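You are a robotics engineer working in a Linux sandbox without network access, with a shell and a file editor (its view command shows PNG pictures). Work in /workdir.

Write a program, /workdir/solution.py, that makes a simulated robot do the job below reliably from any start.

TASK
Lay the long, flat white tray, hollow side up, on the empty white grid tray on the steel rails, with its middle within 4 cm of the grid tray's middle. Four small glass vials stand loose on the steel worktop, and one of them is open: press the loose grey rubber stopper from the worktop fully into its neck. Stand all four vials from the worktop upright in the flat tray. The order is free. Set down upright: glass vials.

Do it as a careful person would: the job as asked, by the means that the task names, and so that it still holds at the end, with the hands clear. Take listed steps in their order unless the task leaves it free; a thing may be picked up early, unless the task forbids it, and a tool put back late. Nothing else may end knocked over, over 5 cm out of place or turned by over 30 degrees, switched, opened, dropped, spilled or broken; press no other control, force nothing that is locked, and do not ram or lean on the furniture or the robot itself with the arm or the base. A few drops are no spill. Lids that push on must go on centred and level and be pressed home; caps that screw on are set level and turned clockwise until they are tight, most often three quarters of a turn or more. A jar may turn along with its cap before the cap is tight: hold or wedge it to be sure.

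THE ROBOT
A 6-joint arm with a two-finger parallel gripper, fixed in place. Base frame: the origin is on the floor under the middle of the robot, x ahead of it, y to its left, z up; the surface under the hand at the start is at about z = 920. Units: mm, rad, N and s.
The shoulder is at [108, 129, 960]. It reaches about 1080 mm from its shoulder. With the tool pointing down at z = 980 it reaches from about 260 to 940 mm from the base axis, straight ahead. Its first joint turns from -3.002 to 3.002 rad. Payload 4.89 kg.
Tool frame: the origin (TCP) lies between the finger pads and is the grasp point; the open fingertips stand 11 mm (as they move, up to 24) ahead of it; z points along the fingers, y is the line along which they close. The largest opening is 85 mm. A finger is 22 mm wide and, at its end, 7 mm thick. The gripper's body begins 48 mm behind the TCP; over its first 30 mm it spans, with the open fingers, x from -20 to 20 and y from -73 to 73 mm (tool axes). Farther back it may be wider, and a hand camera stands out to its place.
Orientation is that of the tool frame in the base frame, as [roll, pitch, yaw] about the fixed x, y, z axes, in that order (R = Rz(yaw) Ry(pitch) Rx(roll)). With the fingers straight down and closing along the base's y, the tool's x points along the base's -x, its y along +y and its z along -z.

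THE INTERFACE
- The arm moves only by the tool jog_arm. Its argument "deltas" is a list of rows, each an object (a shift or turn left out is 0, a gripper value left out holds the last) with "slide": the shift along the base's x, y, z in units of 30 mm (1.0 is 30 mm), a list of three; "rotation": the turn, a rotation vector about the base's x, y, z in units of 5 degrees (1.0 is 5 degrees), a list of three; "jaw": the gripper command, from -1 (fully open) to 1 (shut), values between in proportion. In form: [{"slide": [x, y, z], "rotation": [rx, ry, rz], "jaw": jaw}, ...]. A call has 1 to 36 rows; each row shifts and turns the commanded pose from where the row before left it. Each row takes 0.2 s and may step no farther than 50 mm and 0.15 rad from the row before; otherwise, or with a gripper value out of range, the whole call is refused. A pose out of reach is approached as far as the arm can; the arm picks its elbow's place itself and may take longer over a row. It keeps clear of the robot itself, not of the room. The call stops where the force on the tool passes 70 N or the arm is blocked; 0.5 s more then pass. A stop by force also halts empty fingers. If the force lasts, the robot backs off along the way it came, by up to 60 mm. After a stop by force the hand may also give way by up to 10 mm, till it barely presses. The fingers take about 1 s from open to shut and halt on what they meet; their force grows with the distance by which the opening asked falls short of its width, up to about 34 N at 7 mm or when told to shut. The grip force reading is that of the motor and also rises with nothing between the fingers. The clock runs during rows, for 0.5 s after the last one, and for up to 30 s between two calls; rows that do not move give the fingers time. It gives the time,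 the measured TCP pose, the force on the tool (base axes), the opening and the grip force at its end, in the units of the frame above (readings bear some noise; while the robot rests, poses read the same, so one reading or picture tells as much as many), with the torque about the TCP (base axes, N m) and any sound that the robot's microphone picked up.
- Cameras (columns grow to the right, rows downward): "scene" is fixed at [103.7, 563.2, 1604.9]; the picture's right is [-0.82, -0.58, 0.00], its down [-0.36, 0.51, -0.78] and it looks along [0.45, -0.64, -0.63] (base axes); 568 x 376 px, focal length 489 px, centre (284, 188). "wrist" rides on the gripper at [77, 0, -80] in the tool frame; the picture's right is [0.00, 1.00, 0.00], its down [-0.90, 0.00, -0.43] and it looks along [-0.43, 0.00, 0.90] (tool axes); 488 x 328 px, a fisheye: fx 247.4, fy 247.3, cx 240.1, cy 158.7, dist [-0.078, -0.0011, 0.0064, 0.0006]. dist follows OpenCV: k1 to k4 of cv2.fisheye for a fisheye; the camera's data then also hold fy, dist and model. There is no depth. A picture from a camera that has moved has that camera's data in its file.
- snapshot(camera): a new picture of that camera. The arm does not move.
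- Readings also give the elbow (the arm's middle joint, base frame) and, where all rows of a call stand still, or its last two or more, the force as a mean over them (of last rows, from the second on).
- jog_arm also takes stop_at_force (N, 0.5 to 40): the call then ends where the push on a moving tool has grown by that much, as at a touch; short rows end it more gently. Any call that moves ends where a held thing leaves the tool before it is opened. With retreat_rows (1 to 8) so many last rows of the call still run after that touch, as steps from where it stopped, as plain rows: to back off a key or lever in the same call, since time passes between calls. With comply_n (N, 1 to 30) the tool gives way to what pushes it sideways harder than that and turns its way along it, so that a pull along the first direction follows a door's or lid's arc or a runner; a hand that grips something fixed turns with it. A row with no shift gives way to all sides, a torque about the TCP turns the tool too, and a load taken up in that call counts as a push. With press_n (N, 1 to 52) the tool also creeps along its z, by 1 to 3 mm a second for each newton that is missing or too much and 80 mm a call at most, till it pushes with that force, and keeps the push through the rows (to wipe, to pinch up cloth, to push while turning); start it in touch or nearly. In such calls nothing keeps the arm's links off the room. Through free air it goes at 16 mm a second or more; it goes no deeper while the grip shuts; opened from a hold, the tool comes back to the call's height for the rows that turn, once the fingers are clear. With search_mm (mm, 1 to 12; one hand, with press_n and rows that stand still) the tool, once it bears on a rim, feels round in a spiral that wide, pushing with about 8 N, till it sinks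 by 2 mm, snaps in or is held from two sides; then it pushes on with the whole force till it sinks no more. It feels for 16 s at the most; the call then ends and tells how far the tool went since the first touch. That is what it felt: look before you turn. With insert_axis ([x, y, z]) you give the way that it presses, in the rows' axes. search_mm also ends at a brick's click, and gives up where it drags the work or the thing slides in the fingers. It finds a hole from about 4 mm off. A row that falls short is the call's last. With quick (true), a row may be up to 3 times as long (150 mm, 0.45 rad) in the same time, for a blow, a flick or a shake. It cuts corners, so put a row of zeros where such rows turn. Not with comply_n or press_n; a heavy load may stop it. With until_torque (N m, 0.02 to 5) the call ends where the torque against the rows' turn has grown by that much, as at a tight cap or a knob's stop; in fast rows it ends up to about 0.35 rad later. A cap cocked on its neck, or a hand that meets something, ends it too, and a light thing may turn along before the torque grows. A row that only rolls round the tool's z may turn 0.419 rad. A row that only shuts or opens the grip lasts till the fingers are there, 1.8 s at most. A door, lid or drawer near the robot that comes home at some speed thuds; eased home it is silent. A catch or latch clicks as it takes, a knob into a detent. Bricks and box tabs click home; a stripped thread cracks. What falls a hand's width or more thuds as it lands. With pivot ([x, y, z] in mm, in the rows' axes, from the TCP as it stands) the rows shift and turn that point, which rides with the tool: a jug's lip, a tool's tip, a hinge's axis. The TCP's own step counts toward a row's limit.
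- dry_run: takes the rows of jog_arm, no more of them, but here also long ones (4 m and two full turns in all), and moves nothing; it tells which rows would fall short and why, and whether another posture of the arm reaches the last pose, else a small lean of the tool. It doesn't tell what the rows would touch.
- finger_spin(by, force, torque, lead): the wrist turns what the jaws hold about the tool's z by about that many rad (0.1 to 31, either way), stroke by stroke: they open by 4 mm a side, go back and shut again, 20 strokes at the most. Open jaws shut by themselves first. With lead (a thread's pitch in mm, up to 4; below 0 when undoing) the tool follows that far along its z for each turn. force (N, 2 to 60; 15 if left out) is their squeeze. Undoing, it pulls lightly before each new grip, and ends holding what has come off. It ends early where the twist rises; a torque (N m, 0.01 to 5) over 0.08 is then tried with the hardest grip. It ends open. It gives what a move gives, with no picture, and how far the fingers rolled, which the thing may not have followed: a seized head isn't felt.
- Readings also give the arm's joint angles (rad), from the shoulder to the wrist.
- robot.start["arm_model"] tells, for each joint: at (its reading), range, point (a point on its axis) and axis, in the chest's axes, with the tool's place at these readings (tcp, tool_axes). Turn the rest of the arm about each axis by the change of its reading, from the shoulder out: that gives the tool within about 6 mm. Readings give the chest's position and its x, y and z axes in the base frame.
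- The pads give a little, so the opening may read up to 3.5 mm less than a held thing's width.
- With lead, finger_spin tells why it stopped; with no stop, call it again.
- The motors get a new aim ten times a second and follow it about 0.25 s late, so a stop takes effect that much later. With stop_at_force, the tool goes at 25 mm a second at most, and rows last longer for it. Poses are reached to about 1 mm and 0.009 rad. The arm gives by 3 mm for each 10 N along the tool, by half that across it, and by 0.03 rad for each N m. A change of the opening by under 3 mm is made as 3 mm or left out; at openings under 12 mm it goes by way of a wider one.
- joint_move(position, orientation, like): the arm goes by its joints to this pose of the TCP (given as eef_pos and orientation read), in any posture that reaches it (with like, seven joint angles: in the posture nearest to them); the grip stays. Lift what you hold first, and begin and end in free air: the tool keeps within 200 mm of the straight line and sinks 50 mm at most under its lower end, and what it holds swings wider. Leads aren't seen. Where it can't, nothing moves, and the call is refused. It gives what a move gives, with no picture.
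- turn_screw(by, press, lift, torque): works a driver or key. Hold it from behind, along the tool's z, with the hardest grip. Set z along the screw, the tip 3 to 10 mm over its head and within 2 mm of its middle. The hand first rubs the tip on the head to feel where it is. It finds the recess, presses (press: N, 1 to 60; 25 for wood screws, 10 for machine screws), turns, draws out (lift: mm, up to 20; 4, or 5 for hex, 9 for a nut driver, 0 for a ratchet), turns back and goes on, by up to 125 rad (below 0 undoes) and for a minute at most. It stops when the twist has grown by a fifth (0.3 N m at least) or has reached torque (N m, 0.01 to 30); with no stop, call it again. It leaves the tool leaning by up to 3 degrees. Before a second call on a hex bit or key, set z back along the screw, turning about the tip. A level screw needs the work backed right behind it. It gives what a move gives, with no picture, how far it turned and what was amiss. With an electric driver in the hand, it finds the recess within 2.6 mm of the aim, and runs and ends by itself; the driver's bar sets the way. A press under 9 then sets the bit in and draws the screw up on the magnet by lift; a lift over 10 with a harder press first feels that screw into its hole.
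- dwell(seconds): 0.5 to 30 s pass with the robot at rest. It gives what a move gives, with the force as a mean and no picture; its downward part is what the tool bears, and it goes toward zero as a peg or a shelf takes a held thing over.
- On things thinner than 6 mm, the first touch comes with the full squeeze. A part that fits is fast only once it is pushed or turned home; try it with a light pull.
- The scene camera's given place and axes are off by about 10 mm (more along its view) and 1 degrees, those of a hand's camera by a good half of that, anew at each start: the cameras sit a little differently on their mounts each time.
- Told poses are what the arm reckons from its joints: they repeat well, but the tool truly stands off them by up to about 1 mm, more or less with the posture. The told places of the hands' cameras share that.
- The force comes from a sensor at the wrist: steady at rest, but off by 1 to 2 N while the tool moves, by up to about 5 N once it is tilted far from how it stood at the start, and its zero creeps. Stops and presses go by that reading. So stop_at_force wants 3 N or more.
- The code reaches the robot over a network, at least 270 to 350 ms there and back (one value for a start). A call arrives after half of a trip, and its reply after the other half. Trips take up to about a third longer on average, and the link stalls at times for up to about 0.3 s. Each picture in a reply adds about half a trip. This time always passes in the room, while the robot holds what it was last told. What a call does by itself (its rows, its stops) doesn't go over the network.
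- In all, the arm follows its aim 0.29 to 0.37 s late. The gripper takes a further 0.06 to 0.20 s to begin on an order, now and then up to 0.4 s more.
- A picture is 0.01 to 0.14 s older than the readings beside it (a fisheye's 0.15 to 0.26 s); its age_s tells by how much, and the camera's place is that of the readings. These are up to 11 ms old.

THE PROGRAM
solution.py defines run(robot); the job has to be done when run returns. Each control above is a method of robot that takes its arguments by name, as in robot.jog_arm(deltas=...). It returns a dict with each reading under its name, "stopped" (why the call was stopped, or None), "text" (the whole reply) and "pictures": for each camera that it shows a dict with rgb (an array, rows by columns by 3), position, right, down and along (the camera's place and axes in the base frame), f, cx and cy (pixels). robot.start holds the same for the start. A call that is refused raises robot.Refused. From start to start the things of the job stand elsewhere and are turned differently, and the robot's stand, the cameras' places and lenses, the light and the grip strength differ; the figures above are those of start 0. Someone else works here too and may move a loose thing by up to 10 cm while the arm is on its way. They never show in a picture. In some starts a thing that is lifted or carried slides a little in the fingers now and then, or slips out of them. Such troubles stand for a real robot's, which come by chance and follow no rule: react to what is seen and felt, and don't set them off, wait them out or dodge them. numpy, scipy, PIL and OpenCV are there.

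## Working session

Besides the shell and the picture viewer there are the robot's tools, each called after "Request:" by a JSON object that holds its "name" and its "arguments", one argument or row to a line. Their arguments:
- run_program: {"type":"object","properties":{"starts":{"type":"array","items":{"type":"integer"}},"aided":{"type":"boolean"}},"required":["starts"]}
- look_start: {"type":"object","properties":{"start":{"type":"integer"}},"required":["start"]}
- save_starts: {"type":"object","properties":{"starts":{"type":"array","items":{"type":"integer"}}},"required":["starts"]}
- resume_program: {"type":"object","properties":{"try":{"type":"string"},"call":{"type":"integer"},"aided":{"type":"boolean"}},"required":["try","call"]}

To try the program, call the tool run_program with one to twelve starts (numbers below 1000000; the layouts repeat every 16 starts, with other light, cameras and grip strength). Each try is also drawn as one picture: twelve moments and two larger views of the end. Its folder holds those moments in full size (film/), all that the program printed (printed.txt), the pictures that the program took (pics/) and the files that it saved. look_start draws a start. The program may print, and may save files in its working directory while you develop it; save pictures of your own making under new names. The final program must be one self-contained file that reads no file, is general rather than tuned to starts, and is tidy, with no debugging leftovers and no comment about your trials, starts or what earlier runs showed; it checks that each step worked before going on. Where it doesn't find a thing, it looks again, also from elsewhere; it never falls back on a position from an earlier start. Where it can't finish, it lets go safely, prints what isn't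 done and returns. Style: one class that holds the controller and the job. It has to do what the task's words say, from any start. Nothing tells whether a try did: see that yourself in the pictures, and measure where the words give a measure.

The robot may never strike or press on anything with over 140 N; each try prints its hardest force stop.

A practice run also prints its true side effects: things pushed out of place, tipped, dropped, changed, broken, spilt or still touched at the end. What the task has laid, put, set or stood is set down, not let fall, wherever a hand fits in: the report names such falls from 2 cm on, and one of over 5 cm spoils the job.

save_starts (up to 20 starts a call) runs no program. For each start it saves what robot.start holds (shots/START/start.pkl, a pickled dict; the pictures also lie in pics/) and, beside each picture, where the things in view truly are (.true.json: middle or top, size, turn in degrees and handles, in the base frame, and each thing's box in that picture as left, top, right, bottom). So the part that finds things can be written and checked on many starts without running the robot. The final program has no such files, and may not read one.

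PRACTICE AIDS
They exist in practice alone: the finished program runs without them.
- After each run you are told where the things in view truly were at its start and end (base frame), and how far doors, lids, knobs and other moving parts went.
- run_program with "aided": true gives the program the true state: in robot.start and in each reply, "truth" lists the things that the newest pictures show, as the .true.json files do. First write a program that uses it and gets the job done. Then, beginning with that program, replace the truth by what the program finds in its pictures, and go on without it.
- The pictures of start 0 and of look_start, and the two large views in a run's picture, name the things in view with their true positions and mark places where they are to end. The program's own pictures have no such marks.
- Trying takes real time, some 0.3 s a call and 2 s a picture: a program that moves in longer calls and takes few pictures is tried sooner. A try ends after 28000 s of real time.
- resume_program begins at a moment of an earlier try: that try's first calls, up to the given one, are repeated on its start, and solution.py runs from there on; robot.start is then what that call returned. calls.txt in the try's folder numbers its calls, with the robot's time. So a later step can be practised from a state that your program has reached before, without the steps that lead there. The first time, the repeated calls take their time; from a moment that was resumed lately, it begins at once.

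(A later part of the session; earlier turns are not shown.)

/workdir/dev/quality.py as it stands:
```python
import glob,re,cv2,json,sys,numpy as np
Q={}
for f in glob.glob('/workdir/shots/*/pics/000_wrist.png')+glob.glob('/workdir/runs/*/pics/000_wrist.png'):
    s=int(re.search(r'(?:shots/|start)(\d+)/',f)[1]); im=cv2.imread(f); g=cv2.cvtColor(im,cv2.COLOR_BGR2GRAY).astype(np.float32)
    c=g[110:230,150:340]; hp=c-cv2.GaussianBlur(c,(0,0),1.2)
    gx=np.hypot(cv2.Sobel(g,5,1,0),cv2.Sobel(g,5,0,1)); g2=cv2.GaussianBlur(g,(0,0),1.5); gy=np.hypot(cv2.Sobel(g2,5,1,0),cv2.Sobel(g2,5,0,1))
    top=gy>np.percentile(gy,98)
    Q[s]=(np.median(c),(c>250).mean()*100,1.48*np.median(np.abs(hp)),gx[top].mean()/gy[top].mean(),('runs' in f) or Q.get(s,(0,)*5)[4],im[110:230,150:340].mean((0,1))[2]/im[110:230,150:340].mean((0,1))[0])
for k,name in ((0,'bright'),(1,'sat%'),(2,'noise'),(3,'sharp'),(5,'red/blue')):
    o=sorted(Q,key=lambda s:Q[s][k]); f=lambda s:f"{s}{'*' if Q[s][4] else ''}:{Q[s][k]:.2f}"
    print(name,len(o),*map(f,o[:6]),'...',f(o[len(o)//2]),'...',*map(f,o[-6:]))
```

Request:
{"name": "save_starts", "arguments": {
  "starts": [140,141,142,143,144,145,146,147,148,149,150,151,152,153,154,155,156,157,158,159]
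}}

```text
shots/140: start.pkl, pics/000_scene.true.json, pics/000_wrist.true.json
shots/141: start.pkl, pics/000_scene.true.json, pics/000_wrist.true.json
shots/142: start.pkl, pics/000_scene.true.json, pics/000_wrist.true.json
shots/143: start.pkl, pics/000_scene.true.json, pics/000_wrist.true.json
shots/144: start.pkl, pics/000_scene.true.json, pics/000_wrist.true.json
shots/145: start.pkl, pics/000_scene.true.json, pics/000_wrist.true.json
shots/146: start.pkl, pics/000_scene.true.json, pics/000_wrist.true.json
shots/147: start.pkl, pics/000_scene.true.json, pics/000_wrist.true.json
shots/148: start.pkl, pics/000_scene.true.json, pics/000_wrist.true.json
shots/149: start.pkl, pics/000_scene.true.json, pics/000_wrist.true.json
shots/150: start.pkl, pics/000_scene.true.json, pics/000_wrist.true.json
shots/151: start.pkl, pics/000_scene.true.json, pics/000_wrist.true.json
shots/152: start.pkl, pics/000_scene.true.json, pics/000_wrist.true.json
shots/153: start.pkl, pics/000_scene.true.json, pics/000_wrist.true.json
shots/154: start.pkl, pics/000_scene.true.json, pics/000_wrist.true.json
shots/155: start.pkl, pics/000_scene.true.json, pics/000_wrist.true.json
shots/156: start.pkl, pics/000_scene.true.json, pics/000_wrist.true.json
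shots/157: start.pkl, pics/000_scene.true.json, pics/000_wrist.true.json
shots/158: start.pkl, pics/000_scene.true.json, pics/000_wrist.true.json
shots/159: start.pkl, pics/000_scene.true.json, pics/000_wrist.true.json
```

Request:
{"name": "save_starts", "arguments": {
  "starts": [160,161,162,163,164,165,166,167,168,169,170,171,172,173,174,175,176,177,178,179]
}}

```text
shots/160: start.pkl, pics/000_scene.true.json, pics/000_wrist.true.json
shots/161: start.pkl, pics/000_scene.true.json, pics/000_wrist.true.json
shots/162: start.pkl, pics/000_scene.true.json, pics/000_wrist.true.json
shots/163: start.pkl, pics/000_scene.true.json, pics/000_wrist.true.json
shots/164: start.pkl, pics/000_scene.true.json, pics/000_wrist.true.json
shots/165: start.pkl, pics/000_scene.true.json, pics/000_wrist.true.json
shots/166: start.pkl, pics/000_scene.true.json, pics/000_wrist.true.json
shots/167: start.pkl, pics/000_scene.true.json, pics/000_wrist.true.json
shots/168: start.pkl, pics/000_scene.true.json, pics/000_wrist.true.json
shots/169: start.pkl, pics/000_scene.true.json, pics/000_wrist.true.json
shots/170: start.pkl, pics/000_scene.true.json, pics/000_wrist.true.json
shots/171: start.pkl, pics/000_scene.true.json, pics/000_wrist.true.json
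shots/172: start.pkl, pics/000_scene.true.json, pics/000_wrist.true.json
shots/173: start.pkl, pics/000_scene.true.json, pics/000_wrist.true.json
shots/174: start.pkl, pics/000_scene.true.json, pics/000_wrist.true.json
shots/175: start.pkl, pics/000_scene.true.json, pics/000_wrist.true.json
shots/176: start.pkl, pics/000_scene.true.json, pics/000_wrist.true.json
shots/177: start.pkl, pics/000_scene.true.json, pics/000_wrist.true.json
shots/178: start.pkl, pics/000_scene.true.json, pics/000_wrist.true.json
shots/179: start.pkl, pics/000_scene.true.json, pics/000_wrist.true.json
```

Request:
{"name": "save_starts", "arguments": {
  "starts": [180,181,182,183,184,185,186,187,188,189,190,191,192,193,194,195,196,197,198,199]
}}

```text
shots/180: start.pkl, pics/000_scene.true.json, pics/000_wrist.true.json
shots/181: start.pkl, pics/000_scene.true.json, pics/000_wrist.true.json
shots/182: start.pkl, pics/000_scene.true.json, pics/000_wrist.true.json
shots/183: start.pkl, pics/000_scene.true.json, pics/000_wrist.true.json
shots/184: start.pkl, pics/000_scene.true.json, pics/000_wrist.true.json
shots/185: start.pkl, pics/000_scene.true.json, pics/000_wrist.true.json
shots/186: start.pkl, pics/000_scene.true.json, pics/000_wrist.true.json
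shots/187: start.pkl, pics/000_scene.true.json, pics/000_wrist.true.json
shots/188: start.pkl, pics/000_scene.true.json, pics/000_wrist.true.json
shots/189: start.pkl, pics/000_scene.true.json, pics/000_wrist.true.json
shots/190: start.pkl, pics/000_scene.true.json, pics/000_wrist.true.json
shots/191: start.pkl, pics/000_scene.true.json, pics/000_wrist.true.json
shots/192: start.pkl, pics/000_scene.true.json, pics/000_wrist.true.json
shots/193: start.pkl, pics/000_scene.true.json, pics/000_wrist.true.json
shots/194: start.pkl, pics/000_scene.true.json, pics/000_wrist.true.json
shots/195: start.pkl, pics/000_scene.true.json, pics/000_wrist.true.json
shots/196: start.pkl, pics/000_scene.true.json, pics/000_wrist.true.json
shots/197: start.pkl, pics/000_scene.true.json, pics/000_wrist.true.json
shots/198: start.pkl, pics/000_scene.true.json, pics/000_wrist.true.json
shots/199: start.pkl, pics/000_scene.true.json, pics/000_wrist.true.json
```

```bash
cd /workdir && python3 dev/quality.py; cat dev/main.py dev/trace.py > solution.py
```

```text
bright 151 198:83.00 61*:134.00 142:159.00 124:164.00 127:167.00 50*:178.00 ... 40*:238.00 ... 7*:255.00 15*:255.00 114:255.00 135:255.00 58*:255.00 57*:255.00
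sat% 151 158:0.00 162:0.00 8*:0.00 152:0.00 160:0.00 137:0.00 ... 136:16.71 ... 105:84.25 171:84.89 151:85.60 188:92.44 15*:92.50 131:93.91
noise 151 7*:0.41 119:0.46 57*:0.47 151:0.47 58*:0.50 147:0.52 ... 108:1.23 ... 49*:2.83 191:2.86 162:2.91 11*:3.07 43*:3.28 61*:4.09
sharp 151 11*:1.44 173:1.45 185:1.45 140:1.45 113:1.45 191:1.46 ... 144:1.69 ... 119:1.84 126:1.84 21*:1.84 171:1.89 189:1.90 127:1.91
red/blue 151 158:0.82 31*:0.87 140:0.87 17*:0.92 13*:0.93 184:0.93 ... 106:1.00 ... 177:1.07 175:1.09 11*:1.09 195:1.10 152:1.11 166:1.14
```

Request:
{"name": "run_program", "arguments": {
  "starts": [54,58,59,198,131,188,173,185,140,158,166,162]
}}

```text
start 54: the program ran to its end; ended at 479 s after 200 calls; force stops 0; side effects: none; picture: runs/027_start54/film.png
truly, at the start (base frame, mm): flat white tray middle [521.0, 78.0, 929.0], turned 175.0 degrees; central grid tray top top [916.0, -126.0, 948.0], turned -90.0 degrees; glass vial middle [591.0, 605.0, 944.0], turned 48.0 degrees; flat tray well top [521.0, 78.0, 925.0], turned 175.0 degrees; stoppered vial middle [650.0, -125.0, 944.0], turned -90.0 degrees; stoppered vial middle [530.0, -135.0, 944.0], turned -90.0 degrees; stoppered vial middle [630.0, 485.0, 944.0], turned -90.0 degrees; rubber stopper middle [520.0, 200.0, 925.0], turned -90.0 degrees; rubber stopper middle [630.0, 485.0, 966.0], turned -90.0 degrees
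truly, at the end (base frame, mm): flat white tray middle [907.0, -125.0, 957.0], turned 180.0 degrees; central grid tray top top [916.0, -126.0, 948.0], turned -90.0 degrees; glass vial middle [796.0, -124.0, 977.0], turned -42.0 degrees; flat tray well top [907.0, -125.0, 953.0], turned 180.0 degrees; stoppered vial middle [907.0, -124.0, 977.0], turned -68.0 degrees; stoppered vial middle [871.0, -125.0, 977.0], turned -61.0 degrees; stoppered vial middle [834.0, -124.0, 977.0], turned -170.0 degrees; rubber stopper middle [871.0, -124.0, 999.0], turned -61.0 degrees; rubber stopper middle [834.0, -124.0, 999.0], turned -170.0 degrees; rubber stopper middle [907.0, -124.0, 999.0], turned -68.0 degrees; rubber stopper middle [796.0, -124.0, 999.0], turned -131.0 degrees; central grid tray middle [916.0, -126.0, 934.0], turned -90.0 degrees
truly, parts that move: lane stop peg slides from 0 (shut) to 25 (open) mm: 0 at the start, 0 to 0 on the way, 0 at the end; doser plunger slides from 0 (shut) to 20 (open) mm: -0 at the start, -0 to -0 on the way, -0 at the end; infeed switch turns from 0 (shut) to 60 (open) degrees: 0 at the start, 0 to 0 on the way, 0 at the end; main switch turns from 0 (shut) to 60 (open) degrees: 60 at the start, 60 to 60 on the way, 60 at the end; outfeed switch turns from 0 (shut) to 60 (open) degrees: 0 at the start, 0 to 0 on the way, 0 at the end; fill button slides from 0 (shut) to 4 (open) mm: -0 at the start, -0 to -0 on the way, -0 at the end; turntable switch turns from 0 (shut) to 60 (open) degrees: 0 at the start, 0 to 0 on the way, 0 at the end; reset button slides from 0 (shut) to 4 (open) mm: -0 at the start, -0 to -0 on the way, -0 at the end
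Done.

start 58: the program ran to its end; ended at 430 s after 198 calls; force stops 0; side effects: none; picture: runs/027_start58/film.png
truly, at the start (base frame, mm): flat white tray middle [457.0, -163.0, 929.0], turned 170.0 degrees; central grid tray top top [816.0, -176.0, 948.0], turned -90.0 degrees; glass vial middle [503.0, 213.0, 944.0], turned 115.0 degrees; flat tray well top [457.0, -163.0, 925.0], turned 170.0 degrees; stoppered vial middle [550.0, -285.0, 944.0], turned -90.0 degrees; stoppered vial middle [430.0, -295.0, 944.0], turned -90.0 degrees; stoppered vial middle [530.0, 325.0, 944.0], turned -90.0 degrees; rubber stopper middle [530.0, 325.0, 966.0], turned -90.0 degrees; rubber stopper middle [420.0, 150.0, 925.0], turned -90.0 degrees; doser plunger middle [575.0, 700.0, 1138.0], slid to -0.0 (shut 0.0, open 20.0); lane stop peg middle [720.0, 305.0, 928.0], slid to 0.0 (shut 0.0, open 25.0)
truly, at the end (base frame, mm): flat white tray middle [817.0, -177.0, 957.0], turned 180.0 degrees; central grid tray top top [816.0, -176.0, 948.0], turned -90.0 degrees; glass vial middle [801.0, -176.0, 977.0], turned 67.0 degrees; flat tray well top [817.0, -177.0, 953.0], turned 180.0 degrees; stoppered vial middle [875.0, -175.0, 977.0], turned -40.0 degrees; stoppered vial middle [838.0, -176.0, 977.0], turned -22.0 degrees; stoppered vial middle [765.0, -176.0, 977.0], turned -151.0 degrees; rubber stopper middle [801.0, -176.0, 999.0], turned -131.0 degrees; rubber stopper middle [838.0, -176.0, 999.0], turned -22.0 degrees; rubber stopper middle [765.0, -176.0, 999.0], turned -151.0 degrees; rubber stopper middle [875.0, -175.0, 999.0], turned -40.0 degrees; central grid tray middle [816.0, -176.0, 934.0], turned -90.0 degrees
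truly, parts that move: doser plunger slides from 0 (shut) to 20 (open) mm: -0 at the start, -0 to -0 on the way, -0 at the end; lane stop peg slides from 0 (shut) to 25 (open) mm: 0 at the start, 0 to 0 on the way, 0 at the end; digital scale tare button slides from 0 (shut) to 2 (open) mm: -0 at the start, -0 to -0 on the way, -0 at the end; infeed switch turns from 0 (shut) to 60 (open) degrees: 0 at the start, 0 to 0 on the way, 0 at the end; main switch turns from 0 (shut) to 60 (open) degrees: 60 at the start, 60 to 60 on the way, 60 at the end; outfeed switch turns from 0 (shut) to 60 (open) degrees: 0 at the start, 0 to 0 on the way, 0 at the end; fill button slides from 0 (shut) to 4 (open) mm: -0 at the start, -0 to -0 on the way, -0 at the end; turntable switch turns from 0 (shut) to 60 (open) degrees: 0 at the start, 0 to 0 on the way, 0 at the end
Done.

start 59: the program ran to its end; ended at 1263 s after 646 calls; force stops 0; side effects: out vial tipped; out vial was dropped, not set down; picture: runs/027_start59/film.png
truly, at the start (base frame, mm): flat white tray middle [506.0, -126.0, 929.0], turned 157.0 degrees; central grid tray top top [816.0, -176.0, 948.0], turned -90.0 degrees; glass vial middle [599.0, 25.0, 944.0], turned 97.0 degrees; flat tray well top [506.0, -126.0, 925.0], turned 157.0 degrees; stoppered vial middle [550.0, -318.0, 944.0], turned -90.0 degrees; stoppered vial middle [430.0, -328.0, 944.0], turned -90.0 degrees; stoppered vial middle [530.0, 292.0, 944.0], turned -90.0 degrees; rubber stopper middle [530.0, 292.0, 966.0], turned -90.0 degrees; rubber stopper middle [420.0, 150.0, 925.0], turned -90.0 degrees
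truly, at the end (base frame, mm): flat white tray middle [816.0, -177.0, 957.0], turned 180.0 degrees; central grid tray top top [816.0, -176.0, 948.0], turned -90.0 degrees; glass vial middle [873.0, -177.0, 977.0], turned 97.0 degrees; flat tray well top [816.0, -177.0, 953.0], turned 180.0 degrees; stoppered vial middle [537.0, -340.0, 931.0], turned -30.0 degrees; stoppered vial middle [836.0, -177.0, 977.0], turned -22.0 degrees; stoppered vial middle [800.0, -176.0, 977.0], turned -151.0 degrees; rubber stopper middle [800.0, -176.0, 999.0], turned -151.0 degrees; rubber stopper middle [836.0, -177.0, 999.0], turned -22.0 degrees; central grid tray middle [816.0, -176.0, 934.0], turned -90.0 degrees; rubber stopper middle [525.0, -359.0, 930.0], turned -30.0 degrees; rubber stopper middle [873.0, -177.0, 999.0], turned -144.0 degrees; infeed switch middle [528.0, -675.0, 991.0], turned to 0.0 degrees (shut 0.0, open 60.0)
truly, parts that move: lane stop peg slides from 0 (shut) to 25 (open) mm: 0 at the start, 0 to 0 on the way, 0 at the end; doser plunger slides from 0 (shut) to 20 (open) mm: -0 at the start, -0 to -0 on the way, -0 at the end; digital scale tare button slides from 0 (shut) to 2 (open) mm: -0 at the start, -0 to -0 on the way, -0 at the end; infeed switch turns from 0 (shut) to 60 (open) degrees: 0 at the start, 0 to 0 on the way, 0 at the end; main switch turns from 0 (shut) to 60 (open) degrees: 60 at the start, 60 to 60 on the way, 60 at the end; outfeed switch turns from 0 (shut) to 60 (open) degrees: 0 at the start, 0 to 0 on the way, 0 at the end; fill button slides from 0 (shut) to 4 (open) mm: -0 at the start, -0 to -0 on the way, -0 at the end; turntable switch turns from 0 (shut) to 60 (open) degrees: 0 at the start, 0 to 0 on the way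, 0 at the end
Trouble: the vial slipped out of the fingers.
Trouble: the vial isn't where it was seen.
Trouble: no stoppered vial was found.
Trouble: no stoppered vial was found.
Trouble: the vial isn't where it was seen.
Trouble: the vial isn't where it was seen.
Trouble: no stoppered vial was found.
Trouble: no stoppered vial was found.
Trouble: the vial isn't where it was seen.
Not done: not all vials stand in the flat tray.

start 198: the program ran to its end; ended at 431 s after 195 calls; force stops 0; side effects: none; picture: runs/027_start198/film.png
truly, at the start (base frame, mm): flat white tray middle [521.0, 78.0, 929.0], turned 175.0 degrees; central grid tray top top [916.0, -126.0, 948.0], turned -90.0 degrees; glass vial middle [591.0, 605.0, 944.0], turned 48.0 degrees; flat tray well top [521.0, 78.0, 925.0], turned 175.0 degrees; stoppered vial middle [650.0, -125.0, 944.0], turned -90.0 degrees; stoppered vial middle [530.0, -135.0, 944.0], turned -90.0 degrees; stoppered vial middle [630.0, 485.0, 944.0], turned -90.0 degrees; rubber stopper middle [630.0, 485.0, 966.0], turned -90.0 degrees; rubber stopper middle [520.0, 200.0, 925.0], turned -90.0 degrees
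truly, at the end (base frame, mm): flat white tray middle [908.0, -126.0, 957.0], turned 180.0 degrees; central grid tray top top [916.0, -126.0, 948.0], turned -90.0 degrees; glass vial middle [799.0, -126.0, 977.0], turned -42.0 degrees; flat tray well top [908.0, -126.0, 953.0], turned 180.0 degrees; stoppered vial middle [908.0, -125.0, 977.0], turned -69.0 degrees; stoppered vial middle [872.0, -126.0, 977.0], turned -61.0 degrees; stoppered vial middle [835.0, -125.0, 977.0], turned -170.0 degrees; rubber stopper middle [872.0, -126.0, 999.0], turned -61.0 degrees; rubber stopper middle [835.0, -125.0, 999.0], turned -170.0 degrees; rubber stopper middle [908.0, -125.0, 999.0], turned -69.0 degrees; rubber stopper middle [799.0, -126.0, 999.0], turned -131.0 degrees; central grid tray middle [916.0, -126.0, 934.0], turned -90.0 degrees
truly, parts that move: lane stop peg slides from 0 (shut) to 25 (open) mm: 0 at the start, 0 to 0 on the way, 0 at the end; infeed switch turns from 0 (shut) to 60 (open) degrees: 0 at the start, 0 to 0 on the way, 0 at the end; main switch turns from 0 (shut) to 60 (open) degrees: 60 at the start, 60 to 60 on the way, 60 at the end; outfeed switch turns from 0 (shut) to 60 (open) degrees: 0 at the start, 0 to 0 on the way, 0 at the end; fill button slides from 0 (shut) to 4 (open) mm: -0 at the start, -0 to -0 on the way, -0 at the end; turntable switch turns from 0 (shut) to 60 (open) degrees: 0 at the start, 0 to 0 on the way, 0 at the end; reset button slides from 0 (shut) to 4 (open) mm: -0 at the start, -0 to -0 on the way, -0 at the end; emergency stop button slides from 0 (shut) to 8 (open) mm: 0 at the start, 0 to 0 on the way, 0 at the end
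Done.

start 131: the program ran to its end; ended at 568 s after 266 calls; force stops 0; side effects: none; picture: runs/027_start131/film.png
truly, at the start (base frame, mm): flat white tray middle [469.0, 57.0, 929.0], turned -8.0 degrees; central grid tray top top [866.0, -176.0, 948.0], turned -90.0 degrees; glass vial middle [546.0, 286.0, 944.0], turned 177.0 degrees; flat tray well top [469.0, 57.0, 925.0], turned -8.0 degrees; stoppered vial middle [600.0, -158.0, 944.0], turned -90.0 degrees; stoppered vial middle [480.0, -168.0, 944.0], turned -90.0 degrees; stoppered vial middle [580.0, 452.0, 944.0], turned -90.0 degrees; rubber stopper middle [470.0, 150.0, 925.0], turned -90.0 degrees; rubber stopper middle [480.0, -168.0, 966.0], turned -90.0 degrees; rubber stopper middle [600.0, -158.0, 966.0], turned -90.0 degrees; rubber stopper middle [580.0, 452.0, 966.0], turned -90.0 degrees; lane stop peg middle [770.0, 305.0, 928.0], slid to 0.0 (shut 0.0, open 25.0)
truly, at the end (base frame, mm): flat white tray middle [866.0, -176.0, 957.0], turned 0.0 degrees; central grid tray top top [866.0, -176.0, 948.0], turned -90.0 degrees; glass vial middle [821.0, -175.0, 977.0], turned 113.0 degrees; flat tray well top [866.0, -176.0, 953.0], turned 0.0 degrees; stoppered vial middle [896.0, -176.0, 977.0], turned -68.0 degrees; stoppered vial middle [858.0, -176.0, 977.0], turned -62.0 degrees; stoppered vial middle [784.0, -176.0, 977.0], turned -170.0 degrees; rubber stopper middle [858.0, -176.0, 999.0], turned -62.0 degrees; rubber stopper middle [821.0, -175.0, 999.0], turned -138.0 degrees; rubber stopper middle [896.0, -176.0, 999.0], turned -68.0 degrees; rubber stopper middle [784.0, -176.0, 999.0], turned -170.0 degrees; central grid tray middle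 [866.0, -176.0, 934.0], turned -90.0 degrees
truly, parts that move: lane stop peg slides from 0 (shut) to 25 (open) mm: 0 at the start, 0 to 0 on the way, 0 at the end; doser plunger slides from 0 (shut) to 20 (open) mm: -0 at the start, -0 to -0 on the way, -0 at the end; digital scale tare button slides from 0 (shut) to 2 (open) mm: -0 at the start, -0 to -0 on the way, -0 at the end; infeed switch turns from 0 (shut) to 60 (open) degrees: 0 at the start, 0 to 0 on the way, 0 at the end; main switch turns from 0 (shut) to 60 (open) degrees: 60 at the start, 60 to 60 on the way, 60 at the end; outfeed switch turns from 0 (shut) to 60 (open) degrees: 0 at the start, 0 to 0 on the way, 0 at the end; fill button slides from 0 (shut) to 4 (open) mm: -0 at the start, -0 to -0 on the way, -0 at the end; turntable switch turns from 0 (shut) to 60 (open) degrees: 0 at the start, 0 to 0 on the way, 0 at the end
Trouble: something is in the way under the vial.
Done.

start 188: the program ran to its end; ended at 550 s after 255 calls; force stops 0; side effects: none; picture: runs/027_start188/film.png
truly, at the start (base frame, mm): flat white tray middle [520.0, -307.0, 929.0], turned 170.0 degrees; central grid tray top top [866.0, -126.0, 948.0], turned -90.0 degrees; glass vial middle [641.0, -85.0, 944.0], turned 16.0 degrees; flat tray well top [520.0, -307.0, 925.0], turned 170.0 degrees; stoppered vial middle [600.0, -497.0, 944.0], turned -90.0 degrees; stoppered vial middle [480.0, -507.0, 944.0], turned -90.0 degrees; stoppered vial middle [580.0, 113.0, 944.0], turned -90.0 degrees; rubber stopper middle [580.0, 113.0, 966.0], turned -90.0 degrees; rubber stopper middle [470.0, 200.0, 925.0], turned -90.0 degrees
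truly, at the end (base frame, mm): flat white tray middle [867.0, -126.0, 957.0], turned -180.0 degrees; central grid tray top top [866.0, -126.0, 948.0], turned -90.0 degrees; glass vial middle [906.0, -127.0, 977.0], turned 36.0 degrees; flat tray well top [867.0, -126.0, 953.0], turned -180.0 degrees; stoppered vial middle [831.0, -127.0, 977.0], turned -10.0 degrees; stoppered vial middle [792.0, -127.0, 977.0], turned 0.0 degrees; stoppered vial middle [870.0, -127.0, 977.0], turned -112.0 degrees; rubber stopper middle [870.0, -127.0, 999.0], turned -112.0 degrees; rubber stopper middle [831.0, -127.0, 999.0], turned -10.0 degrees; rubber stopper middle [906.0, -127.0, 999.0], turned -137.0 degrees; rubber stopper middle [792.0, -127.0, 999.0], turned 0.0 degrees; central grid tray middle [866.0, -126.0, 934.0], turned -90.0 degrees
truly, parts that move: lane stop peg slides from 0 (shut) to 25 (open) mm: 0 at the start, 0 to 0 on the way, 0 at the end; infeed switch turns from 0 (shut) to 60 (open) degrees: 0 at the start, 0 to 0 on the way, 0 at the end; main switch turns from 0 (shut) to 60 (open) degrees: 60 at the start, 60 to 60 on the way, 60 at the end; outfeed switch turns from 0 (shut) to 60 (open) degrees: 0 at the start, 0 to 0 on the way, 0 at the end; fill button slides from 0 (shut) to 4 (open) mm: -0 at the start, -0 to -0 on the way, -0 at the end; turntable switch turns from 0 (shut) to 60 (open) degrees: 0 at the start, 0 to 0 on the way, 0 at the end; reset button slides from 0 (shut) to 4 (open) mm: -0 at the start, -0 to -0 on the way, -0 at the end; emergency stop button slides from 0 (shut) to 8 (open) mm: 0 at the start, 0 to 0 on the way, 0 at the end
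Trouble: the flat tray's weight isn't where its middle was seen.
Done.

start 173: the program ran to its end; ended at 450 s after 196 calls; force stops 0; side effects: none; picture: runs/027_start173/film.png
truly, at the start (base frame, mm): flat white tray middle [475.0, -21.0, 929.0], turned -174.0 degrees; central grid tray top top [816.0, -126.0, 948.0], turned -90.0 degrees; glass vial middle [523.0, 223.0, 944.0], turned 39.0 degrees; flat tray well top [475.0, -21.0, 925.0], turned -174.0 degrees; stoppered vial middle [550.0, -207.0, 944.0], turned -90.0 degrees; stoppered vial middle [430.0, -217.0, 944.0], turned -90.0 degrees; stoppered vial middle [530.0, 403.0, 944.0], turned -90.0 degrees; rubber stopper middle [550.0, -207.0, 966.0], turned -90.0 degrees; rubber stopper middle [430.0, -217.0, 966.0], turned -90.0 degrees; central grid tray middle [816.0, -126.0, 934.0], turned -90.0 degrees; rubber stopper middle [420.0, 200.0, 925.0], turned -90.0 degrees
truly, at the end (base frame, mm): flat white tray middle [817.0, -127.0, 957.0], turned 180.0 degrees; central grid tray top top [816.0, -126.0, 948.0], turned -90.0 degrees; glass vial middle [800.0, -126.0, 977.0], turned 32.0 degrees; flat tray well top [817.0, -127.0, 953.0], turned 180.0 degrees; stoppered vial middle [874.0, -127.0, 977.0], turned -50.0 degrees; stoppered vial middle [838.0, -127.0, 977.0], turned -40.0 degrees; stoppered vial middle [764.0, -126.0, 977.0], turned -158.0 degrees; rubber stopper middle [800.0, -126.0, 999.0], turned -102.0 degrees; rubber stopper middle [838.0, -127.0, 999.0], turned -40.0 degrees; rubber stopper middle [764.0, -126.0, 999.0], turned -158.0 degrees; rubber stopper middle [874.0, -127.0, 999.0], turned -50.0 degrees; central grid tray middle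 [816.0, -126.0, 934.0], turned -90.0 degrees
truly, parts that move: lane stop peg slides from 0 (shut) to 25 (open) mm: 0 at the start, 0 to 0 on the way, 0 at the end; infeed switch turns from 0 (shut) to 60 (open) degrees: 0 at the start, 0 to 0 on the way, 0 at the end; main switch turns from 0 (shut) to 60 (open) degrees: 60 at the start, 60 to 60 on the way, 60 at the end; outfeed switch turns from 0 (shut) to 60 (open) degrees: 0 at the start, 0 to 0 on the way, 0 at the end; turntable switch turns from 0 (shut) to 60 (open) degrees: 0 at the start, 0 to 0 on the way, 0 at the end; light switch turns from 0 (shut) to 60 (open) degrees: 60 at the start, 60 to 60 on the way, 60 at the end; fill button slides from 0 (shut) to 4 (open) mm: -0 at the start, -0 to -0 on the way, -0 at the end; reset button slides from 0 (shut) to 4 (open) mm: -0 at the start, -0 to -0 on the way, -0 at the end
Done.

start 185: the program ran to its end; ended at 1250 s after 616 calls; force stops 0; side effects: out vial tipped; picture: runs/027_start185/film.png
truly, at the start (base frame, mm): flat white tray middle [519.0, -128.0, 929.0], turned -12.0 degrees; central grid tray top top [816.0, -76.0, 948.0], turned -90.0 degrees; glass vial middle [574.0, 26.0, 944.0], turned -150.0 degrees; flat tray well top [519.0, -128.0, 925.0], turned -12.0 degrees; stoppered vial middle [550.0, -300.0, 944.0], turned -90.0 degrees; stoppered vial middle [430.0, -310.0, 944.0], turned -90.0 degrees; stoppered vial middle [530.0, 310.0, 944.0], turned -90.0 degrees; rubber stopper middle [430.0, -310.0, 966.0], turned -90.0 degrees; rubber stopper middle [550.0, -300.0, 966.0], turned -90.0 degrees
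truly, at the end (base frame, mm): flat white tray middle [816.0, -77.0, 957.0], turned 0.0 degrees; central grid tray top top [816.0, -76.0, 948.0], turned -90.0 degrees; glass vial middle [873.0, -77.0, 977.0], turned -158.0 degrees; flat tray well top [816.0, -77.0, 953.0], turned 0.0 degrees; stoppered vial middle [556.0, -306.0, 931.0], turned -13.0 degrees; stoppered vial middle [836.0, -78.0, 977.0], turned -23.0 degrees; stoppered vial middle [800.0, -77.0, 977.0], turned -151.0 degrees; fill button middle [602.0, -660.0, 988.0], slid to -0.0 (shut 0.0, open 4.0); main switch middle [602.0, -575.0, 991.0], turned to 60.0 degrees (shut 0.0, open 60.0); outfeed switch middle [528.0, -660.0, 991.0], turned to 0.0 degrees (shut 0.0, open 60.0); infeed switch middle [528.0, -575.0, 991.0], turned to 0.0 degrees (shut 0.0, open 60.0); reset button middle [602.0, -744.0, 988.0], slid to -0.0 (shut 0.0, open 4.0); turntable switch middle [528.0, -744.0, 991.0], turned to 0.0 degrees (shut 0.0, open 60.0); emergency stop button middle [602.0, -829.0, 1008.0], slid to 0.0 (shut 0.0, open 8.0); light switch middle [528.0, -829.0, 991.0], turned to 60.0 degrees (shut 0.0, open 60.0); steel dish middle [380.0, -610.0, 929.0], turned -90.0 degrees
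truly, parts that move: lane stop peg slides from 0 (shut) to 25 (open) mm: 0 at the start, 0 to 0 on the way, 0 at the end; infeed switch turns from 0 (shut) to 60 (open) degrees: 0 at the start, 0 to 0 on the way, 0 at the end; main switch turns from 0 (shut) to 60 (open) degrees: 60 at the start, 58.5 to 60 on the way, 60 at the end; outfeed switch turns from 0 (shut) to 60 (open) degrees: 0 at the start, 0 to 0 on the way, 0 at the end; fill button slides from 0 (shut) to 4 (open) mm: -0 at the start, -0 to -0 on the way, -0 at the end; turntable switch turns from 0 (shut) to 60 (open) degrees: 0 at the start, 0 to 0 on the way, 0 at the end; reset button slides from 0 (shut) to 4 (open) mm: -0 at the start, -0 to -0 on the way, -0 at the end; doser plunger slides from 0 (shut) to 20 (open) mm: -0 at the start, -0 to -0 on the way, -0 at the end
Trouble: the vial slipped out of the fingers.
Trouble: something stopped the fingers over a vial.
Trouble: no stoppered vial was found.
Trouble: no stoppered vial was found.
Trouble: the vial isn't where it was seen.
Trouble: the fingers missed the vial.
Trouble: no stoppered vial was found.
Trouble: no stoppered vial was found.
Trouble: no stoppered vial was found.
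Not done: not all vials stand in the flat tray.

start 140: the program ran to its end; ended at 444 s after 197 calls; force stops 0; side effects: none; picture: runs/027_start140/film.png
truly, at the start (base frame, mm): flat white tray middle [520.0, -307.0, 929.0], turned 170.0 degrees; central grid tray top top [866.0, -126.0, 948.0], turned -90.0 degrees; glass vial middle [641.0, -85.0, 944.0], turned 16.0 degrees; flat tray well top [520.0, -307.0, 925.0], turned 170.0 degrees; stoppered vial middle [600.0, -497.0, 944.0], turned -90.0 degrees; stoppered vial middle [480.0, -507.0, 944.0], turned -90.0 degrees; stoppered vial middle [580.0, 113.0, 944.0], turned -90.0 degrees; rubber stopper middle [580.0, 113.0, 966.0], turned -90.0 degrees; rubber stopper middle [470.0, 200.0, 925.0], turned -90.0 degrees; central grid tray middle [866.0, -126.0, 934.0], turned -90.0 degrees
truly, at the end (base frame, mm): flat white tray middle [867.0, -127.0, 957.0], turned -180.0 degrees; central grid tray top top [866.0, -126.0, 948.0], turned -90.0 degrees; glass vial middle [906.0, -126.0, 977.0], turned 24.0 degrees; flat tray well top [867.0, -127.0, 953.0], turned -180.0 degrees; stoppered vial middle [833.0, -126.0, 977.0], turned -11.0 degrees; stoppered vial middle [797.0, -126.0, 977.0], turned 0.0 degrees; stoppered vial middle [868.0, -125.0, 977.0], turned -110.0 degrees; rubber stopper middle [868.0, -125.0, 999.0], turned -110.0 degrees; rubber stopper middle [833.0, -126.0, 999.0], turned -11.0 degrees; rubber stopper middle [906.0, -126.0, 999.0], turned -138.0 degrees; rubber stopper middle [797.0, -126.0, 999.0], turned 0.0 degrees; central grid tray middle [866.0, -126.0, 934.0], turned -90.0 degrees
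truly, parts that move: lane stop peg slides from 0 (shut) to 25 (open) mm: 0 at the start, 0 to 0 on the way, 0 at the end; doser plunger slides from 0 (shut) to 20 (open) mm: -0 at the start, -0 to -0 on the way, -0 at the end; infeed switch turns from 0 (shut) to 60 (open) degrees: 0 at the start, 0 to 0 on the way, 0 at the end; main switch turns from 0 (shut) to 60 (open) degrees: 60 at the start, 60 to 60 on the way, 60 at the end; outfeed switch turns from 0 (shut) to 60 (open) degrees: 0 at the start, 0 to 0 on the way, 0 at the end; fill button slides from 0 (shut) to 4 (open) mm: -0 at the start, -0 to -0 on the way, -0 at the end; turntable switch turns from 0 (shut) to 60 (open) degrees: 0 at the start, 0 to 0 on the way, 0 at the end; reset button slides from 0 (shut) to 4 (open) mm: -0 at the start, -0 to -0 on the way, -0 at the end
Done.

start 158: the program ran to its end; ended at 439 s after 191 calls; force stops 0; side effects: none; picture: runs/027_start158/film.png
truly, at the start (base frame, mm): flat white tray middle [490.0, -117.0, 929.0], turned 174.0 degrees; central grid tray top top [866.0, -126.0, 948.0], turned -90.0 degrees; glass vial middle [400.0, 28.0, 944.0], turned -112.0 degrees; flat tray well top [490.0, -117.0, 925.0], turned 174.0 degrees; stoppered vial middle [600.0, -471.0, 944.0], turned -90.0 degrees; stoppered vial middle [480.0, -481.0, 944.0], turned -90.0 degrees; stoppered vial middle [580.0, 139.0, 944.0], turned -90.0 degrees; rubber stopper middle [480.0, -481.0, 966.0], turned -90.0 degrees; rubber stopper middle [600.0, -471.0, 966.0], turned -90.0 degrees; infeed switch middle [578.0, -625.0, 991.0], turned to 0.0 degrees (shut 0.0, open 60.0); main switch middle [652.0, -625.0, 991.0], turned to 60.0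 degrees (shut 0.0, open 60.0); outfeed switch middle [578.0, -710.0, 991.0], turned to 0.0 degrees (shut 0.0, open 60.0)
truly, at the end (base frame, mm): flat white tray middle [866.0, -127.0, 957.0], turned -180.0 degrees; central grid tray top top [867.0, -126.0, 948.0], turned -90.0 degrees; glass vial middle [830.0, -126.0, 977.0], turned -121.0 degrees; flat tray well top [866.0, -127.0, 953.0], turned -180.0 degrees; stoppered vial middle [867.0, -127.0, 977.0], turned -11.0 degrees; stoppered vial middle [794.0, -126.0, 977.0], turned 0.0 degrees; stoppered vial middle [905.0, -126.0, 977.0], turned -119.0 degrees; rubber stopper middle [867.0, -127.0, 999.0], turned -11.0 degrees; rubber stopper middle [830.0, -126.0, 999.0], turned -136.0 degrees; rubber stopper middle [905.0, -126.0, 999.0], turned -119.0 degrees; rubber stopper middle [794.0, -126.0, 999.0], turned 0.0 degrees; central grid tray middle [867.0, -126.0, 934.0], turned -90.0 degrees
truly, parts that move: infeed switch turns from 0 (shut) to 60 (open) degrees: 0 at the start, 0 to 0 on the way, 0 at the end; main switch turns from 0 (shut) to 60 (open) degrees: 60 at the start, 60 to 60 on the way, 60 at the end; outfeed switch turns from 0 (shut) to 60 (open) degrees: 0 at the start, 0 to 0 on the way, 0 at the end; lane stop peg slides from 0 (shut) to 25 (open) mm: 0 at the start, 0 to 0 on the way, 0 at the end; fill button slides from 0 (shut) to 4 (open) mm: -0 at the start, -0 to -0 on the way, -0 at the end; turntable switch turns from 0 (shut) to 60 (open) degrees: 0 at the start, 0 to 0 on the way, 0 at the end; reset button slides from 0 (shut) to 4 (open) mm: -0 at the start, -0 to -0 on the way, -0 at the end; doser plunger slides from 0 (shut) to 20 (open) mm: -0 at the start,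 -0 to -0 on the way, -0 at the end
Done.

start 166: the program ran to its end; ended at 469 s after 196 calls; force stops 0; side effects: none; picture: runs/027_start166/film.png
truly, at the start (base frame, mm): flat white tray middle [521.0, 78.0, 929.0], turned 175.0 degrees; central grid tray top top [916.0, -126.0, 948.0], turned -90.0 degrees; glass vial middle [591.0, 605.0, 944.0], turned 48.0 degrees; flat tray well top [521.0, 78.0, 925.0], turned 175.0 degrees; stoppered vial middle [650.0, -125.0, 944.0], turned -90.0 degrees; stoppered vial middle [530.0, -135.0, 944.0], turned -90.0 degrees; stoppered vial middle [630.0, 485.0, 944.0], turned -90.0 degrees; rubber stopper middle [530.0, -135.0, 966.0], turned -90.0 degrees; rubber stopper middle [650.0, -125.0, 966.0], turned -90.0 degrees; steel dish middle [480.0, -435.0, 929.0], turned -90.0 degrees; rubber stopper middle [520.0, 200.0, 925.0], turned -90.0 degrees; central grid tray middle [916.0, -126.0, 934.0], turned -90.0 degrees
truly, at the end (base frame, mm): flat white tray middle [907.0, -124.0, 957.0], turned -180.0 degrees; central grid tray top top [916.0, -126.0, 948.0], turned -90.0 degrees; glass vial middle [796.0, -123.0, 977.0], turned -22.0 degrees; flat tray well top [907.0, -124.0, 953.0], turned -180.0 degrees; stoppered vial middle [907.0, -123.0, 977.0], turned -68.0 degrees; stoppered vial middle [870.0, -124.0, 977.0], turned -63.0 degrees; stoppered vial middle [833.0, -124.0, 977.0], turned -154.0 degrees; rubber stopper middle [870.0, -124.0, 999.0], turned -63.0 degrees; rubber stopper middle [833.0, -124.0, 999.0], turned -154.0 degrees; rubber stopper middle [907.0, -123.0, 999.0], turned -68.0 degrees; rubber stopper middle [796.0, -123.0, 999.0], turned -115.0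 degrees; central grid tray middle [916.0, -126.0, 934.0], turned -90.0 degrees
truly, parts that move: lane stop peg slides from 0 (shut) to 25 (open) mm: 0 at the start, 0 to 0 on the way, 0 at the end; infeed switch turns from 0 (shut) to 60 (open) degrees: 0 at the start, 0 to 0 on the way, 0 at the end; main switch turns from 0 (shut) to 60 (open) degrees: 60 at the start, 60 to 60 on the way, 60 at the end; outfeed switch turns from 0 (shut) to 60 (open) degrees: 0 at the start, 0 to 0 on the way, 0 at the end; fill button slides from 0 (shut) to 4 (open) mm: -0 at the start, -0 to -0 on the way, -0 at the end; turntable switch turns from 0 (shut) to 60 (open) degrees: 0 at the start, 0 to 0 on the way, 0 at the end; reset button slides from 0 (shut) to 4 (open) mm: -0 at the start, -0 to -0 on the way, -0 at the end; doser plunger slides from 0 (shut) to 20 (open) mm: -0 at the start, -0 to -0 on the way, -0 at the end
Done.

start 162: the program ran to its end; ended at 439 s after 193 calls; force stops 0; side effects: none; picture: runs/027_start162/film.png
truly, at the start (base frame, mm): flat white tray middle [522.0, 144.0, 929.0], turned 95.0 degrees; central grid tray top top [816.0, -126.0, 948.0], turned -90.0 degrees; glass vial middle [623.0, 445.0, 944.0], turned 124.0 degrees; flat tray well top [522.0, 144.0, 925.0], turned 95.0 degrees; stoppered vial middle [550.0, -155.0, 944.0], turned -90.0 degrees; stoppered vial middle [430.0, -165.0, 944.0], turned -90.0 degrees; stoppered vial middle [530.0, 455.0, 944.0], turned -90.0 degrees; rubber stopper middle [420.0, 200.0, 925.0], turned -90.0 degrees; rubber stopper middle [550.0, -155.0, 966.0], turned -90.0 degrees; rubber stopper middle [430.0, -165.0, 966.0], turned -90.0 degrees; lane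 stop peg middle [720.0, 355.0, 928.0], slid to 0.0 (shut 0.0, open 25.0); rubber stopper middle [530.0, 455.0, 966.0], turned -90.0 degrees; central grid tray middle [816.0, -126.0, 934.0], turned -90.0 degrees
truly, at the end (base frame, mm): flat white tray middle [816.0, -126.0, 957.0], turned 180.0 degrees; central grid tray top top [816.0, -126.0, 948.0], turned -90.0 degrees; glass vial middle [798.0, -126.0, 977.0], turned 55.0 degrees; flat tray well top [816.0, -126.0, 953.0], turned 180.0 degrees; stoppered vial middle [874.0, -126.0, 977.0], turned -61.0 degrees; stoppered vial middle [836.0, -126.0, 977.0], turned -50.0 degrees; stoppered vial middle [760.0, -126.0, 977.0], turned -170.0 degrees; rubber stopper middle [798.0, -126.0, 999.0], turned -138.0 degrees; rubber stopper middle [836.0, -126.0, 999.0], turned -50.0 degrees; rubber stopper middle [760.0, -126.0, 999.0], turned -170.0 degrees; rubber stopper middle [874.0, -126.0, 999.0], turned -61.0 degrees; central grid tray middle [816.0, -126.0, 934.0], turned -90.0 degrees
truly, parts that move: lane stop peg slides from 0 (shut) to 25 (open) mm: 0 at the start, 0 to 0 on the way, 0 at the end; doser plunger slides from 0 (shut) to 20 (open) mm: -0 at the start, -0 to -0 on the way, -0 at the end; infeed switch turns from 0 (shut) to 60 (open) degrees: 0 at the start, 0 to 0 on the way, 0 at the end; main switch turns from 0 (shut) to 60 (open) degrees: 60 at the start, 60 to 60 on the way, 60 at the end; outfeed switch turns from 0 (shut) to 60 (open) degrees: 0 at the start, 0 to 0 on the way, 0 at the end; fill button slides from 0 (shut) to 4 (open) mm: -0 at the start, -0 to -0 on the way, -0 at the end; turntable switch turns from 0 (shut) to 60 (open) degrees: 0 at the start, 0 to 0 on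 the way, 0 at the end; reset button slides from 0 (shut) to 4 (open) mm: -0 at the start, -0 to -0 on the way, -0 at the end
Done.
```

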